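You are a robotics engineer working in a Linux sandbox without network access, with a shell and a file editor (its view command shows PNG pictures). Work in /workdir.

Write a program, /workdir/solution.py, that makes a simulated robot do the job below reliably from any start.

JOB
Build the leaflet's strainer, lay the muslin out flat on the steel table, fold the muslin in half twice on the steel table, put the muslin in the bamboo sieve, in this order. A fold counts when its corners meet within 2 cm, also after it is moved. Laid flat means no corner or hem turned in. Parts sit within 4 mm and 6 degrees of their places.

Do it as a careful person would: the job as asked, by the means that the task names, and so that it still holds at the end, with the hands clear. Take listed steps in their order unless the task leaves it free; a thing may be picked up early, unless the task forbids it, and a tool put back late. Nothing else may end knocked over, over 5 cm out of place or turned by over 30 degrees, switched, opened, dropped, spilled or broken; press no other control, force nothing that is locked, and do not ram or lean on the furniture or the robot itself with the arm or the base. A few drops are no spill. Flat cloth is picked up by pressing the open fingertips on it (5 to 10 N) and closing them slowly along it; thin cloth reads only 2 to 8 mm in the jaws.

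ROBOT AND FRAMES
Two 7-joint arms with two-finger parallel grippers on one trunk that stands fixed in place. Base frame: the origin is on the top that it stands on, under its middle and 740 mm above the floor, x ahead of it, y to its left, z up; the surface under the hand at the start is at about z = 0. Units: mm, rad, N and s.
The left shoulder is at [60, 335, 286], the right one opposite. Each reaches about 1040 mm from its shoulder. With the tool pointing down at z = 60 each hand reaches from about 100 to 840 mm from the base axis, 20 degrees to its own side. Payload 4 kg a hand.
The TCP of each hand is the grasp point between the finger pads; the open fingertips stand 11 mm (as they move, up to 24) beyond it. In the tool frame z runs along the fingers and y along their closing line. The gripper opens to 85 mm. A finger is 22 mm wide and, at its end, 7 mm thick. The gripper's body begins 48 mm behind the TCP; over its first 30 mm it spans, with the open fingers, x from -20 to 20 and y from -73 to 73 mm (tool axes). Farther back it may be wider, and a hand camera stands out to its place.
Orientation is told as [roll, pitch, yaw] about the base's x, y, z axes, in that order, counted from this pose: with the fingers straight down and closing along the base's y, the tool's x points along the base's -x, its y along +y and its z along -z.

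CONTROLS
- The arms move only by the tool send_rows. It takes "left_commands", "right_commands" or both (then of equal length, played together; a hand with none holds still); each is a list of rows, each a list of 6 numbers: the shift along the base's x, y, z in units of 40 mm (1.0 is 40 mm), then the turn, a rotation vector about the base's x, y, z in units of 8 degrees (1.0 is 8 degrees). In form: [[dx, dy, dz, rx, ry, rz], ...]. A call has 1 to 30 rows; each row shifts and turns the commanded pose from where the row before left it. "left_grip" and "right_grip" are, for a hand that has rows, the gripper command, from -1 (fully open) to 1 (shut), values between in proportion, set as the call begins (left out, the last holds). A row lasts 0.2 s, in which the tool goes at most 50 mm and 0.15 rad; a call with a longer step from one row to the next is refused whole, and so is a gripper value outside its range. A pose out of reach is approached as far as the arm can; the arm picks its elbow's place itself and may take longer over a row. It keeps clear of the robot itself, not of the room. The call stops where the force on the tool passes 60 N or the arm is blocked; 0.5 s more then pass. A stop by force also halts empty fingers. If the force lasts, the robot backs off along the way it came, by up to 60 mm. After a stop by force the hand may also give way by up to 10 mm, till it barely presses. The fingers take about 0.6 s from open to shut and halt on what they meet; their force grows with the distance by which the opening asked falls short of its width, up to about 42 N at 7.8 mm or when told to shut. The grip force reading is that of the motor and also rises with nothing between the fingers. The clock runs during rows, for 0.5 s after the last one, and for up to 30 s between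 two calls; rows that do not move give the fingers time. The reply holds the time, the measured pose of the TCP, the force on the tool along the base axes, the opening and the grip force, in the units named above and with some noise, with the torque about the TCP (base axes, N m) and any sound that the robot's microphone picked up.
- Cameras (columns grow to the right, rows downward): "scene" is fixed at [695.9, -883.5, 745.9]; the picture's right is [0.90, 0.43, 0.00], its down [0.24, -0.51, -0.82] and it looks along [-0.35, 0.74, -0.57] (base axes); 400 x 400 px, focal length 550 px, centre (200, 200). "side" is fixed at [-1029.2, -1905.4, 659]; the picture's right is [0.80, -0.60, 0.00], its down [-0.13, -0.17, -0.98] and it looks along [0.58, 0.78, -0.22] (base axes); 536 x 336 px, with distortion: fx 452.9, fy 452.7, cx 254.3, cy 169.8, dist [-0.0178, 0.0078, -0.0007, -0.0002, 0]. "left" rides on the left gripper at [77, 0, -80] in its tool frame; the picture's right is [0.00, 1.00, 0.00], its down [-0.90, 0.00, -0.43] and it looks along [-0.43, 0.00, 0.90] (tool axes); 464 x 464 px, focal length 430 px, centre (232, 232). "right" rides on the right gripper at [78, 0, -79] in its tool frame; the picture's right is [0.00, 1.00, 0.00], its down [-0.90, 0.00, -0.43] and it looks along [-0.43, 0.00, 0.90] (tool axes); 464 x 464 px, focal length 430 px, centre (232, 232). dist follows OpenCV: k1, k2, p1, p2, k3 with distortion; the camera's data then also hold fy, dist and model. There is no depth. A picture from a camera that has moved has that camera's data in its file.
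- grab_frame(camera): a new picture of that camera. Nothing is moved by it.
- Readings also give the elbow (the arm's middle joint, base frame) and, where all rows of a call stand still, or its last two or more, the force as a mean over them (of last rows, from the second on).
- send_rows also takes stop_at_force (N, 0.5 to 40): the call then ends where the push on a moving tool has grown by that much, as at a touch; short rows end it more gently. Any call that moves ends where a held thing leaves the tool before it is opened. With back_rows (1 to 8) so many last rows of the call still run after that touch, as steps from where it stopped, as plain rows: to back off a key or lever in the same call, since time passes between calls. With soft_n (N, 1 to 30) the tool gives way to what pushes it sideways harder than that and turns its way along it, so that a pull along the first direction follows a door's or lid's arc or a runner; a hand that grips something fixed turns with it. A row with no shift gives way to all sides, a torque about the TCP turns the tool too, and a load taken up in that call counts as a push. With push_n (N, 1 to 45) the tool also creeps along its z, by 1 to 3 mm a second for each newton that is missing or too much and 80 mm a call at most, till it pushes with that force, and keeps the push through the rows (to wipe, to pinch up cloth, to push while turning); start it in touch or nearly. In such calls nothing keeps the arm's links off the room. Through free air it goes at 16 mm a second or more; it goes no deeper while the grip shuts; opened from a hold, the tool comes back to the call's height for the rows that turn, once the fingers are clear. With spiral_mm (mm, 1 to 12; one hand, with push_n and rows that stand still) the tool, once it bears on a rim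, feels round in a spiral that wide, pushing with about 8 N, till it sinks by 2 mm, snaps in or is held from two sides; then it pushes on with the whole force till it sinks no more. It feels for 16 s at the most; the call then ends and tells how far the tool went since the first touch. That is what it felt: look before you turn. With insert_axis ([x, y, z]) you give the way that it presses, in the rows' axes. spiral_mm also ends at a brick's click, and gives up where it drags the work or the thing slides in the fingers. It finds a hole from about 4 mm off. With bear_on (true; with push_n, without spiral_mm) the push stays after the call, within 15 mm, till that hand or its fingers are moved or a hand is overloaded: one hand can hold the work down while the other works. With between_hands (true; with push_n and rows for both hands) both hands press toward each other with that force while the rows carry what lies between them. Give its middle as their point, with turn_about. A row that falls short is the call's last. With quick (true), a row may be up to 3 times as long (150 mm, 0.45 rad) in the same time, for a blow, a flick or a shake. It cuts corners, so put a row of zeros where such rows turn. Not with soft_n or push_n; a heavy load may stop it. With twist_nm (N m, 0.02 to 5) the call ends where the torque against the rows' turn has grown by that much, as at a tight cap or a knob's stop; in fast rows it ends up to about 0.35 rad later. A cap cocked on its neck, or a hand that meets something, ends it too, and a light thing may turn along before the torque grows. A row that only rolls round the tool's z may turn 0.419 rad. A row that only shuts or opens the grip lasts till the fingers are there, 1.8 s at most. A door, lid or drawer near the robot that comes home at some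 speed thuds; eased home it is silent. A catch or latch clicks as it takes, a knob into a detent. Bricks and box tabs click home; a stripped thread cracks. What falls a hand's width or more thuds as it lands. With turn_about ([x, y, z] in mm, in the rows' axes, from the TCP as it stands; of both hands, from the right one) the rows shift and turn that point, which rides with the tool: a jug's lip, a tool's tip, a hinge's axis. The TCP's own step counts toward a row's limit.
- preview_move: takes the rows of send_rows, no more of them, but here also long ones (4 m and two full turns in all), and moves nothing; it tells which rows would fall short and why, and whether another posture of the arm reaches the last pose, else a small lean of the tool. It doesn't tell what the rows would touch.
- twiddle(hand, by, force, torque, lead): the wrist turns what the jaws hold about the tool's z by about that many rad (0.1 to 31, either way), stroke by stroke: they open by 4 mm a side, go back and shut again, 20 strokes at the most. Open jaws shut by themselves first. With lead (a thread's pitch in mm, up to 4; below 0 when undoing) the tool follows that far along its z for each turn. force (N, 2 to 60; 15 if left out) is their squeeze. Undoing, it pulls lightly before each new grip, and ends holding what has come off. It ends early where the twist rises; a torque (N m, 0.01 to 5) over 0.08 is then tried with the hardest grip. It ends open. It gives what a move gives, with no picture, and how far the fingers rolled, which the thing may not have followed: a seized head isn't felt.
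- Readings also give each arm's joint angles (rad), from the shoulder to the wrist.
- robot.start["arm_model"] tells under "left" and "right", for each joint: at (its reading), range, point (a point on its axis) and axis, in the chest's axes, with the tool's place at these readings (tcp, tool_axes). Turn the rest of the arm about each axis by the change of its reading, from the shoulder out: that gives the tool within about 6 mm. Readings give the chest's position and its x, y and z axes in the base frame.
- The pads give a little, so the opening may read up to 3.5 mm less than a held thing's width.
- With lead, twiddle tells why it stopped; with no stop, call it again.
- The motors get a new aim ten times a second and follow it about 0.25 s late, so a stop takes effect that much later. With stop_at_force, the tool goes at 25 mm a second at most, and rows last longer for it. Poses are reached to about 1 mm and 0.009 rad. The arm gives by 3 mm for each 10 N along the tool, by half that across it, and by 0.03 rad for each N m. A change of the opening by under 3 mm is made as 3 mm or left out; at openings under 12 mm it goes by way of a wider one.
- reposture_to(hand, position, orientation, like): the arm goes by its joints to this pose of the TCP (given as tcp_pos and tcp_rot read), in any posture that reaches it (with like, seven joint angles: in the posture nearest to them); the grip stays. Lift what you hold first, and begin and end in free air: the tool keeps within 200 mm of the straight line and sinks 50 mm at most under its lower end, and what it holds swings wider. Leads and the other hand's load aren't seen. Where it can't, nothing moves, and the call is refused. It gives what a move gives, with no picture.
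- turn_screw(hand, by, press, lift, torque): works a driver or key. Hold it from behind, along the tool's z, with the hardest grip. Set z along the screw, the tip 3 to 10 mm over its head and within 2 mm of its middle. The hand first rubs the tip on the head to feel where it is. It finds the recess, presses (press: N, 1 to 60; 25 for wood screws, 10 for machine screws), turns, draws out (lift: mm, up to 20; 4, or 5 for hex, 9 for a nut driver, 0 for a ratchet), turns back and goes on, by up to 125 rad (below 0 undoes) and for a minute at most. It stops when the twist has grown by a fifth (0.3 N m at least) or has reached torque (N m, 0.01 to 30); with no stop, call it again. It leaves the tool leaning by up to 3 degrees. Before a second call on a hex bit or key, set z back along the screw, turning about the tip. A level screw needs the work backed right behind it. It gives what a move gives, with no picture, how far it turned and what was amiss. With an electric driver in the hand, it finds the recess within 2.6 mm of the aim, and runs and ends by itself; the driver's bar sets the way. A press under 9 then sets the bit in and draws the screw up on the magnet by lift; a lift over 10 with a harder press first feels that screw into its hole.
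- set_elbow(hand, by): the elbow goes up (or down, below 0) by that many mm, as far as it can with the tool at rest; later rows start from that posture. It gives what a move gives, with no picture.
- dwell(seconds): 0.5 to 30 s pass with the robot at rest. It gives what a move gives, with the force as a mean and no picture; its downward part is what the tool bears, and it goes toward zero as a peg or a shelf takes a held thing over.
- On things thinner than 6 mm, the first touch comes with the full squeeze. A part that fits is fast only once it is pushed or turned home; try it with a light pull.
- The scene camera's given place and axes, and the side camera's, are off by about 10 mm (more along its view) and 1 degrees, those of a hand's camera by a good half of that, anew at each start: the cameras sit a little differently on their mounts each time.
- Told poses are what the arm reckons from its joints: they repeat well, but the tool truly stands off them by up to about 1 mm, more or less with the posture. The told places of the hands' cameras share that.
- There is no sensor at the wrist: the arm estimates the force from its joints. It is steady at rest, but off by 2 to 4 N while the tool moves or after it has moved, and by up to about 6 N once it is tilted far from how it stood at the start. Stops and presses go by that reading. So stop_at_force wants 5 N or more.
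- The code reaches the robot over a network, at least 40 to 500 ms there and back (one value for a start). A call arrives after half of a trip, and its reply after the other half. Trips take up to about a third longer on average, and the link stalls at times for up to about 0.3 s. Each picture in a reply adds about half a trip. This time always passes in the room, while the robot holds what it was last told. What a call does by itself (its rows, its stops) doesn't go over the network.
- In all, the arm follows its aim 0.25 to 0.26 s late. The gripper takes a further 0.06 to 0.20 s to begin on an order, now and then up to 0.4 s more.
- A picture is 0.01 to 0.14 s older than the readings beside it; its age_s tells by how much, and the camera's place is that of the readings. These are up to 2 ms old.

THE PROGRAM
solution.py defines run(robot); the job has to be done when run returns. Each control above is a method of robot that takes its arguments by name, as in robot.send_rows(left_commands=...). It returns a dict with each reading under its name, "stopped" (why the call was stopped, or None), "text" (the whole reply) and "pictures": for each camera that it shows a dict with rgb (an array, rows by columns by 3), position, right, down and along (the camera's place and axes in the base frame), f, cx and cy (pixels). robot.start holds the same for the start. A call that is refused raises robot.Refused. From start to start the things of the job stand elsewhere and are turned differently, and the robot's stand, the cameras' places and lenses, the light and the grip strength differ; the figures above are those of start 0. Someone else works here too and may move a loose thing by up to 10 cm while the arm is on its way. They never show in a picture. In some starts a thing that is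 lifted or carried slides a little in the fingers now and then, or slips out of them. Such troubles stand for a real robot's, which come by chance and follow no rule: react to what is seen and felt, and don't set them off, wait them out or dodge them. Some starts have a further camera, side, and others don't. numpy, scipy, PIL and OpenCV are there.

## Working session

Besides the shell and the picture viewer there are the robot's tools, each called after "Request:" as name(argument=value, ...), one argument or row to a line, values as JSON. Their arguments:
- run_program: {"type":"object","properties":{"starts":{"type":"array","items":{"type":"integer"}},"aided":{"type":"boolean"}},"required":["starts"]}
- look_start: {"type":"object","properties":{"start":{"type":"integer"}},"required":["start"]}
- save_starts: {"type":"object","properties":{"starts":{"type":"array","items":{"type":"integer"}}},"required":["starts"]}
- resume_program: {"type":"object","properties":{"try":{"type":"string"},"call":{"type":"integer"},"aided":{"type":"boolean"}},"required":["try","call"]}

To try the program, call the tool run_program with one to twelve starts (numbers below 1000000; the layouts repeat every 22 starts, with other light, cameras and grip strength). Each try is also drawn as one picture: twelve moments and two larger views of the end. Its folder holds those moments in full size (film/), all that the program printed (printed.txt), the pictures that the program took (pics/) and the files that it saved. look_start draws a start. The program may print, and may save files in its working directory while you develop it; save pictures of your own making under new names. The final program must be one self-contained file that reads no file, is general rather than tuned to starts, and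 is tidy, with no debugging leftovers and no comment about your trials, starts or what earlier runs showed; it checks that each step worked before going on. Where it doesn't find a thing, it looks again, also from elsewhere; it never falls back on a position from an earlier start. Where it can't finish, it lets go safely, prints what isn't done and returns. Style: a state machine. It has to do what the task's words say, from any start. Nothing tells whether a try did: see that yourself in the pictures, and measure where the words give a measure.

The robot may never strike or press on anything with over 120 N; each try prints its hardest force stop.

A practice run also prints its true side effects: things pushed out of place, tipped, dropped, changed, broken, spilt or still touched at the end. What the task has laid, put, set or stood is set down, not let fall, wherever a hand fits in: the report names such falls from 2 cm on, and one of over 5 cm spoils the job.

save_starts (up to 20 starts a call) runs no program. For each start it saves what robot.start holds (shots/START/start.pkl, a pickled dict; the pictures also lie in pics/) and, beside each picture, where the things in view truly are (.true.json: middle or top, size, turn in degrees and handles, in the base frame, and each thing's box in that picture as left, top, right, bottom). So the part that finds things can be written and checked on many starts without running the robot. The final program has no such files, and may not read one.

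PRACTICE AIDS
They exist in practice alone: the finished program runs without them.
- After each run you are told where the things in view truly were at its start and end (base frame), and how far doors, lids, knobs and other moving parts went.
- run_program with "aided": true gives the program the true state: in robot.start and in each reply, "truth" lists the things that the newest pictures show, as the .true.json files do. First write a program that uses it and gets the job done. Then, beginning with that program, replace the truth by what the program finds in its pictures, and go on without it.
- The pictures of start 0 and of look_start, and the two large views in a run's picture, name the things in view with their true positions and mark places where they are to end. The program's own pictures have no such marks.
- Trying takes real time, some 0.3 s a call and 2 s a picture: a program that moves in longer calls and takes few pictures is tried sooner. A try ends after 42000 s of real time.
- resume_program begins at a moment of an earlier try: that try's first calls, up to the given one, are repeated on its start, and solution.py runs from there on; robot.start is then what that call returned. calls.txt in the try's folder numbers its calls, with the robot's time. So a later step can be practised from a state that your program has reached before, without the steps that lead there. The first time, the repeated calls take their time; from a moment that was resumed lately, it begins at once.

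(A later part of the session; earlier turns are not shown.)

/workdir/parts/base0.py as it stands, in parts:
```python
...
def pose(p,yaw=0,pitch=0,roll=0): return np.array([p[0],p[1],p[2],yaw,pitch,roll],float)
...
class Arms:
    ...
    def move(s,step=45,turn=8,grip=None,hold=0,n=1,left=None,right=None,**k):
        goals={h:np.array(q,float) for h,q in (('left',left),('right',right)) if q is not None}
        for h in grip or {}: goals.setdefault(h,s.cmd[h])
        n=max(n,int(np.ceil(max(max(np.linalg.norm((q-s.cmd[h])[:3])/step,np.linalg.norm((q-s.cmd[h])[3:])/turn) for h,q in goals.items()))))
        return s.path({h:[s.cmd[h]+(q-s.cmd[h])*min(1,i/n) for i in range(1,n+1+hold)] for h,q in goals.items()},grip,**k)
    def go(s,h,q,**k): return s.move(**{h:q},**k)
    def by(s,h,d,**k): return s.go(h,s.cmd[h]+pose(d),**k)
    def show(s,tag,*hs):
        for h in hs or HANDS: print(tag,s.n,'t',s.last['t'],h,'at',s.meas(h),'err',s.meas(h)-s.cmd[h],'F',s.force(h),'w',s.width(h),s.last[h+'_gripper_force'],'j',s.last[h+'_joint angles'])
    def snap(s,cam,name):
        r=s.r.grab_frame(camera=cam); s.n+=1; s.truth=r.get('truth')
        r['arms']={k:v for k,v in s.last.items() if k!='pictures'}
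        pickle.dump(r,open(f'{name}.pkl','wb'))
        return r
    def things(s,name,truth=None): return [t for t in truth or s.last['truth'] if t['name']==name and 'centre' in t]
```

```bash
cd /workdir; cut -c1-420 runs/004_start0/printed.txt
```

```text
park 1 t 3.3 left at [350.9 480.2 299.9  90.1   0.    0.1] err [ 0.9  0.2 -0.1  0.1  0.   0.1] F [0.3 1.9 0.3] w 85.2 0.1 j [-0.635, 0.073, -0.166, 1.81, 0.012, 1.262, 2.033]
park 1 t 3.3 right at [ 358.6 -112.8  360.     0.1    0.     0. ] err [0.  0.1 0.1 0.  0.  0. ] F [0. 0. 0.] w 85.2 0.0 j [0.274, 0.157, -0.417, 1.531, 0.063, 1.466, 2.449]
zero 2 t 4.4 right at [ 358.6 -112.9  359.9    0.     0.     0. ] err [ 0.   0.   0.  -0.1  0.   0. ] F [0.  0.1 0. ] w 85.2 0.0 j [0.274, 0.157, -0.417, 1.531, 0.063, 1.466, 2.449]
zero 3 t 5.5 right at [ 358.6 -112.9  359.9    0.     0.     0. ] err [ 0.   0.   0.  -0.1  0.   0. ] F [0. 0. 0.] w 85.2 0.0 j [0.274, 0.157, -0.417, 1.531, 0.063, 1.466, 2.449]
zero 4 t 6.5 right at [ 358.6 -112.9  359.9    0.     0.     0. ] err [ 0.   0.   0.  -0.1  0.   0. ] F [0. 0. 0.] w 85.2 0.1 j [0.274, 0.157, -0.417, 1.531, 0.063, 1.466, 2.449]
half 5 t 7.6 right at [ 358.6 -112.9  359.9    0.     0.     0. ] err [-0.5  0.   0.  -0.1  0.   0. ] F [0.  0.1 0. ] w 85.2 0.1 j [0.274, 0.157, -0.417, 1.531, 0.063, 1.466, 2.449]
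half 6 t 8.7 right at [ 359.7 -112.5  360.     0.1    0.     0. ] err [0.1 0.4 0.1 0.  0.  0. ] F [-0.8 -0.8 -0.4] w 85.2 0.2 j [0.276, 0.161, -0.417, 1.529, 0.065, 1.466, 2.447]
half 7 t 9.8 right at [ 360.2 -113.7  359.5    0.     0.     0. ] err [ 0.1 -0.8 -0.4 -0.1  0.   0. ] F [-1.3  0.1 -0.3] w 85.2 0.0 j [0.272, 0.161, -0.417, 1.529, 0.065, 1.466, 2.45]
half 8 t 10.8 right at [ 360.8 -113.1  359.7    0.1    0.     0. ] err [ 0.2 -0.2 -0.2  0.   0.   0. ] F [-1.4 -0.6 -0.3] w 85.2 0.1 j [0.274, 0.162, -0.417, 1.525, 0.065, 1.468, 2.45]
half 9 t 11.9 right at [ 359.9 -113.5  360.     0.     0.     0. ] err [-0.2 -0.6  0.1 -0.1  0.   0. ] F [-0.4 -1.5  0.1] w 85.2 0.1 j [0.272, 0.159, -0.417, 1.529, 0.065, 1.466, 2.45]
half 10 t 13.0 right at [ 360.  -113.5  360.     0.1    0.     0. ] err [ 0.4 -0.6  0.1  0.   0.   0. ] F [-0.4 -1.5  0.2] w 85.2 0.1 j [0.272, 0.161, -0.417, 1.529, 0.065, 1.466, 2.45]
half 11 t 14.0 right at [ 358.5 -113.1  359.6    0.1    0.     0. ] err [-0.6 -0.2 -0.3  0.   0.   0. ] F [ 0.4 -0.9  0.9] w 85.2 0.0 j [0.274, 0.157, -0.419, 1.532, 0.063, 1.466, 2.447]
half 12 t 15.1 right at [ 358.6 -113.2  359.6    0.     0.     0. ] err [ 0.  -0.3 -0.3 -0.1  0.   0. ] F [ 0.4 -0.9  0.9] w 85.2 0.1 j [0.274, 0.157, -0.419, 1.532, 0.063, 1.466, 2.449]
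above 13 t 18.7 right at [ 342.4  234.2  130.2 -103.1   24.7   -0.2] err [ 0.4  0.2  0.2 -0.1 -0.3 -0.2] F [-0.3 -0.8  1.1] w 45.2 0.0 j [1.026, 0.682, -0.028, 1.585, -0.239, 0.473, 0.49]
down 14 t 20.4 right at [ 341.8  234.2   25.  -102.8   24.8    0. ] err [-0.2  0.2  0.   0.2 -0.2  0. ] F [-0.6 -0.8  2. ] w 45.2 0.1 j [0.981, 0.869, -0.101, 1.642, -0.244, 0.227, 0.543]
shut 15 t 21.8 right at [ 342.   234.4   26.7 -102.8   24.9    0. ] err [ 0.   0.4  1.7  0.2 -0.1  0. ] F [-0.2  1.1  3.4] w 15.2 41.9 j [0.983, 0.864, -0.101, 1.644, -0.244, 0.225, 0.541]
over 18 t 27.9 right at [ 339.6 -424.2  135.8    0.    24.9    0.1] err [-0.4  0.8  0.8  0.  -0.1  0.1] F [-0.5  0.6 -0.1] w 14.8 42.2 j [-0.726, 0.656, -0.742, 1.866, 0.443, 1.265, 2.899]
hover 19 t 32.1 right at [ 340.2 -424.4  115.8   -0.2   24.9    0. ] err [ 0.2  0.6  0.8 -0.2 -0.1  0. ] F [-1.5  0.9 -0.4] w 14.8 41.8 j [-0.744, 0.717, -0.782, 1.883, 0.504, 1.237, 2.833]
[{'name': 'sieve batten', 'centre': [520.0, 203.0, 13.0], 'size': [267.0, 24.0, 26.0], 'yaw': -94.0, 'tilt': 0, 'foot_top_z': [0.0, 26.0]}, {'name': 'sieve batten', 'centre': [341.0, -424.0, 102.0], 'size': [267.0, 24.0, 26.0], 'yaw': 0.0, 'tilt': 0, 'foot_top_z': [89.0, 116.0]}]
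   ! 21 ["stopped in row 14 (right hand): the force on the tool changed by as much as was asked; the commanded pose now lies on the row's line, as far along as the tool got"]
   stopped stopped in row 14 (right hand): the force on the tool changed by as much as was asked; the commanded pose now lies on the row's line, as far along as the tool got
touch 21 t 36.3 right at [ 340.1 -424.3   92.5   -0.1   25.    -0.1] err [0. 0. 0. 0. 0. 0.] F [-1.9 -2.   0.8] w 14.8 42.4 j [-0.724, 0.763, -0.756, 1.901, 0.539, 1.187, 2.805]
up 23 t 39.0 right at [ 340.  -425.   152.8   -0.2   24.8   -0.1] err [-0.1 -0.7  0.3 -0.1 -0.2  0. ] F [-0.3  0.1 -1.2] w 44.9 0.1 j [-0.773, 0.651, -0.822, 1.845, 0.457, 1.326, 2.873]
[{'name': 'sieve batten', 'centre': [520.0, 203.0, 13.0], 'size': [267.0, 24.0, 26.0], 'yaw': -94.0, 'tilt': 0, 'foot_top_z': [0.0, 26.0]}, {'name': 'sieve batten', 'centre': [341.0, -424.0, 79.0], 'size': [267.0, 24.0, 26.0], 'yaw': 0.0, 'tilt': 0, 'foot_top_z': [66.0, 92.0]}] [{'name': 'blue syrup pan', 'centre': [340.0, -370.0, 38.0], 'size': [240.0, 190.0, 75.0], 'yaw': 0.0, 'tilt': 0, 'foot_top_z': [0.0, 75.0]}]
down 26 t 46.4 left at [520.7 202.3  27.3  86.2  -0.1   0.4] err [ 0.7 -0.7  0.3  0.2 -0.1  0.4] F [-0.6 -1.4 -1.4] w 45.2 0.0 j [0.065, 0.799, -0.319, 1.724, 0.365, 0.682, 1.058]
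shut 27 t 48.6 left at [520.7 202.3  27.6  86.2  -0.1   0.3] err [ 0.7 -0.7  0.6  0.2 -0.1  0.3] F [-0.9 -1.  -0.7] w 15.2 41.3 j [0.065, 0.799, -0.319, 1.726, 0.365, 0.681, 1.056]
above 35 t 62.4 right at [ 341.2  234.   130.  -102.8   25.    -0.2] err [-0.8  0.   0.   0.2 -0.  -0.2] F [-0.7 -2.3  0.3] w 44.9 0.1 j [0.986, 0.682, -0.091, 1.59, -0.166, 0.459, 0.438]
down 36 t 64.2 right at [ 341.7  234.4   25.  -103.1   25.     0. ] err [-0.3  0.4  0.  -0.1 -0.   0. ] F [ 0.1 -1.7  1.5] w 44.9 0.0 j [0.967, 0.869, -0.126, 1.648, -0.162, 0.213, 0.466]
shut 37 t 66.2 right at [ 341.8  234.7   27.  -103.    25.3    0. ] err [-0.2  0.7  2.  -0.   0.3  0. ] F [-1.  1.  3.] w 14.8 41.9 j [0.962, 0.867, -0.133, 1.651, -0.162, 0.209, 0.469]
   ! 38 ['stopped in row 3 (right hand): the held thing left the tool; the commanded pose is now the measured one']
   stopped stopped in row 3 (right hand): the held thing left the tool; the commanded pose is now the measured one
over 40 t 71.8 right at [ 340.2 -315.2  136.3    0.    25.     0.3] err [ 0.2 -0.2  1.3  0.  -0.   0.3] F [-0.6  1.8  0. ] w 0.0 33.7 j [-0.518, 0.67, -0.82, 1.895, 0.368, 1.23, 2.646]
hover 41 t 75.8 right at [ 340.6 -314.7  116.4   -0.2   25.1   -0.1] err [ 0.6  0.3  1.4 -0.2  0.1 -0.1] F [-0.7 -1.3  0. ] w 0.0 33.8 j [-0.496, 0.707, -0.798, 1.913, 0.398, 1.183, 2.621]
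[{'name': 'sieve batten', 'centre': [338.0, 233.0, 13.0], 'size': [267.0, 24.0, 26.0], 'yaw': -102.0, 'tilt': 0, 'foot_top_z': [0.0, 26.0]}, {'name': 'sieve batten', 'centre': [341.0, -424.0, 79.0], 'size': [267.0, 24.0, 26.0], 'yaw': 0.0, 'tilt': 0, 'foot_top_z': [66.0, 92.0]}]
touch 43 t 80.2 right at [ 339.5 -314.5   86.1   -0.2   25.1   -0.1] err [-0.5  0.5  1.1 -0.2  0.1 -0.1] F [-0.8 -1.1  1.8] w 0.0 34.1 j [-0.469, 0.766, -0.763, 1.939, 0.443, 1.108, 2.59]
up 45 t 83.0 right at [ 340.7 -314.6  147.1   -0.1   24.8   -0.1] err [ 0.7  0.4  2.1 -0.1 -0.2 -0.1] F [-1.3 -1.4 -1.6] w 45.2 0.1 j [-0.525, 0.651, -0.838, 1.885, 0.36, 1.258, 2.646]
[{'name': 'sieve batten', 'centre': [338.0, 233.0, 13.0], 'size': [267.0, 24.0, 26.0], 'yaw': -102.0, 'tilt': 0, 'foot_top_z': [0.0, 26.0]}, {'name': 'sieve batten', 'centre': [341.0, -424.0, 79.0], 'size': [267.0, 24.0, 26.0], 'yaw': 0.0, 'tilt': 0, 'foot_top_z': [66.0, 92.0]}] [{'name': 'blue syrup pan', 'centre': [340.0, -370.0, 38.0], 'size': [240.0, 190.0, 75.0], 'yaw': 0.0, 'tilt': 0, 'foot_top_z': [0.0, 75.0]}
down 48 t 91.7 right at [166.8  42.9  36.5   2.8  -0.1   0.2] err [-0.7  0.8  1.5 -0.2 -0.1  0.2] F [-0.1 -1.   0. ] w 35.2 0.2 j [0.901, 0.712, -0.557, 2.039, 0.684, 0.578, 1.251]
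shut 49 t 93.1 right at [166.6  42.7  36.2   2.9  -0.1   0.2] err [-0.9  0.6  1.2 -0.1 -0.1  0.2] F [ 0.3 -1.6  0.8] w 7.2 42.0 j [0.901, 0.712, -0.557, 2.039, 0.686, 0.578, 1.253]
lift 50 t 95.2 right at [167.   42.2 147.    2.9  -0.1  -0.2] err [-0.5  0.1  2.  -0.1 -0.1 -0.2] F [ 0.6 -2.4 -1.8] w 6.8 42.3 j [0.74, 0.52, -0.775, 1.923, 0.466, 0.888, 1.44]
[{'name': 'bamboo sieve', 'centre': [163.0, 147.0, 131.0], 'size': [216.0, 216.0, 42.0], 'yaw': 3.0, 'tilt': 0, 'foot_top_z': [109.0, 153.0]}]
hover 51 t 99.2 right at [ 340.  -474.7  146.8    0.     0.2    0.1] err [0.  0.3 1.8 0.  0.2 0.1] F [ 1.2  0.1 -2.2] w 6.8 42.1 j [-1.236, 0.443, -0.993, 2.135, 0.511, 0.826, 3.067]
[{'name': 'bamboo sieve', 'centre': [342.0, -370.0, 131.0], 'size': [216.0, 216.0, 42.0], 'yaw': 0.0, 'tilt': 0, 'foot_top_z': [109.0, 153.0]}]
   ! 52 ["stopped in row 17 (right hand): the force on the tool changed by as much as was asked; the commanded pose now lies on the row's line, as far along as the tool got"]
   stopped stopped in row 17 (right hand): the force on the tool changed by as much as was asked; the commanded pose now lies on the row's line, as far along as the tool got
touch 52 t 103.5 right at [ 340.6 -475.2  119.5    0.    -0.1    0.1] err [0. 0. 0. 0. 0. 0.] F [ 0.3 -0.7 -0.6] w 6.8 41.6 j [-1.288, 0.611, -1.14, 2.175, 0.768, 0.845, 2.801]
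[{'name': 'sieve batten', 'centre': [338.0, 233.0, 13.0], 'size': [267.0, 24.0, 26.0], 'yaw': -102.0, 'tilt': 0, 'foot_top_z': [0.0, 26.0]}, {'name': 'sieve batten', 'centre': [341.0, -424.0, 79.0], 'size': [267.0, 24.0, 26.0], 'yaw': 0.0, 'tilt': 0, 'foot_top_z': [66.0, 92.0]}, {'name': 'bamboo sieve', 'centre': [342.0, -369.0, 101.0], 'size': [216.0, 216.0, 42.0], 'yaw': 0.0, 'tilt': 3, 'foot_top_z': [74.0, 128.0]}
```

View /workdir/runs/004_start0/film.png

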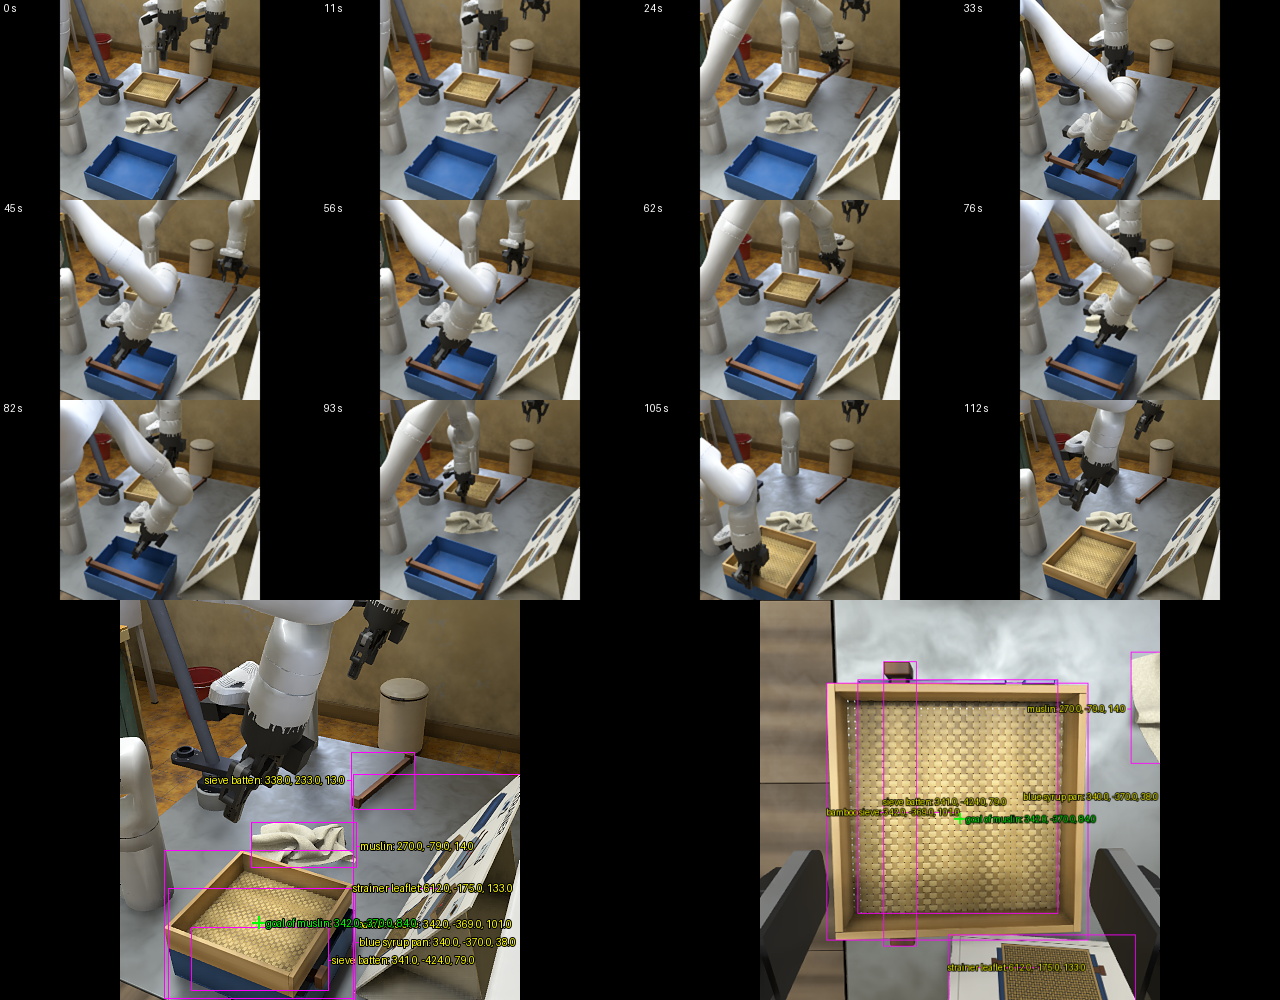

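```bash
cd /workdir; cat > parts/abuild.py <<'E'
def abuild(A):
    def look(name):
        for cam in ('side','scene','left','right'):
            r=A.r.grab_frame(camera=cam); A.n+=1
            T=A.things(name,r['truth'])
            if len(T)>=(2 if name=='sieve batten' else 1): return T
        return T
    def get(name):
        T=A.things(name)
        return T if len(T)>=(2 if name=='sieve batten' else 1) else look(name)
    P=get('blue syrup pan')[0]
    def loose(): return sorted([b for b in get('sieve batten') if b['centre'][2]<60],key=lambda t:t['centre'][0])
    spot=None
    for it in range(8):
        B=loose()
        if not B: break
        side=-1 if len(B)==2 else 1
        c=B[0]['centre']; yaw=B[0]['yaw']%180-180
        if spot is None: spot=(c,yaw)
        if np.hypot(c[0]-60,c[1]+335)<np.hypot(spot[0][0]-60,spot[0][1]+335)+25:
            A.go('left',pose((250,600,300),90,0))
            A.go('right',pose((min(c[0],400),c[1],250),yaw,25),grip={'right':45})
            A.go('right',pose((c[0],c[1],130),yaw,25))
            B=loose();c=B[0]['centre']; yaw=B[0]['yaw']%180-180
            A.go('right',pose((c[0],c[1],130),yaw,25))
            A.go('right',pose((c[0],c[1],29),yaw,25),hold=1)
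            A.move(grip={'right':0}); A.show('shut','right')
            if A.by('right',(0,0,110))['stopped']: continue
            g=np.array(P['centre'])+[0,55*side,0]
            if A.go('right',pose((g[0]-20,-50,135),-40,25))['stopped']: continue
            if A.go('right',pose((g[0],g[1],135),0,25))['stopped']: continue
            A.move(right=pose((g[0],g[1],110),0,25),hold=2)
            b=max(get('sieve batten'),key=lambda t:t['centre'][2]);print('held',b)
            A.by('right',(g[0]-b['centre'][0],g[1]-b['centre'][1],0))
            A.by('right',(0,0,-25),step=2,stop_at_force=6); A.show('touch','right')
            A.move(grip={'right':45}); A.by('right',(0,0,60)); print(get('sieve batten'))
        else:
            d=c; y2=B[0]['yaw']%180; c,yaw=spot
            A.go('left',pose((d[0],d[1],200),y2,0),grip={'left':45})
            B=loose();d=B[0]['centre'];y2=B[0]['yaw']%180
            A.go('left',pose((d[0],d[1],130),y2,0)); A.go('left',pose((d[0],d[1],27),y2,0),hold=1)
            A.move(grip={'left':0});A.show('shut','left'); A.by('left',(0,0,15))
            A.go('left',pose((c[0],c[1],42),yaw+180,0));A.by('left',(0,0,-15));A.move(grip={'left':45});A.by('left',(0,0,100))
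    A.go('left',pose((350,550,300),90,0))
    for it in range(3):
        S=get('bamboo sieve')[0]
        a=(S['yaw']+65)%90-65; n=np.array([np.sin(np.radians(a)),-np.cos(np.radians(a)),0]); g=np.array(S['centre'])+n*104
        A.go('right',pose((g[0],g[1],150),a,0),grip={'right':35})
        if get('bamboo sieve')[0]['centre']!=S['centre']: continue
        A.go('right',pose((g[0],g[1],35),a,0),hold=1)
        A.move(grip={'right':0});A.show('shut','right')
        if A.by('right',(0,0,110))['stopped']: continue
        A.go('right',pose((P['centre'][0],P['centre'][1]-104,145),0,0),hold=2);A.show('hover','right');print(get('bamboo sieve'))
        A.by('right',(0,0,-35),step=2,stop_at_force=6); A.show('touch','right')
        A.move(grip={'right':35}); A.by('right',(0,0,60)); break
    m=get('muslin')[0]['centre']
    A.move(right=pose((m[0],m[1],300),0,20),left=pose((300,350,330),0,20),grip={'right':85,'left':85}); A.snap('right','done')
    print('calls',A.n)
E
cat parts/base0.py parts/abuild.py > solution.py; cat >> solution.py <<'E'
def run(robot):
    A=Arms(robot); t0=time.time()
    abuild(A); print(time.time()-t0)
E
```

```text
(no output)
```

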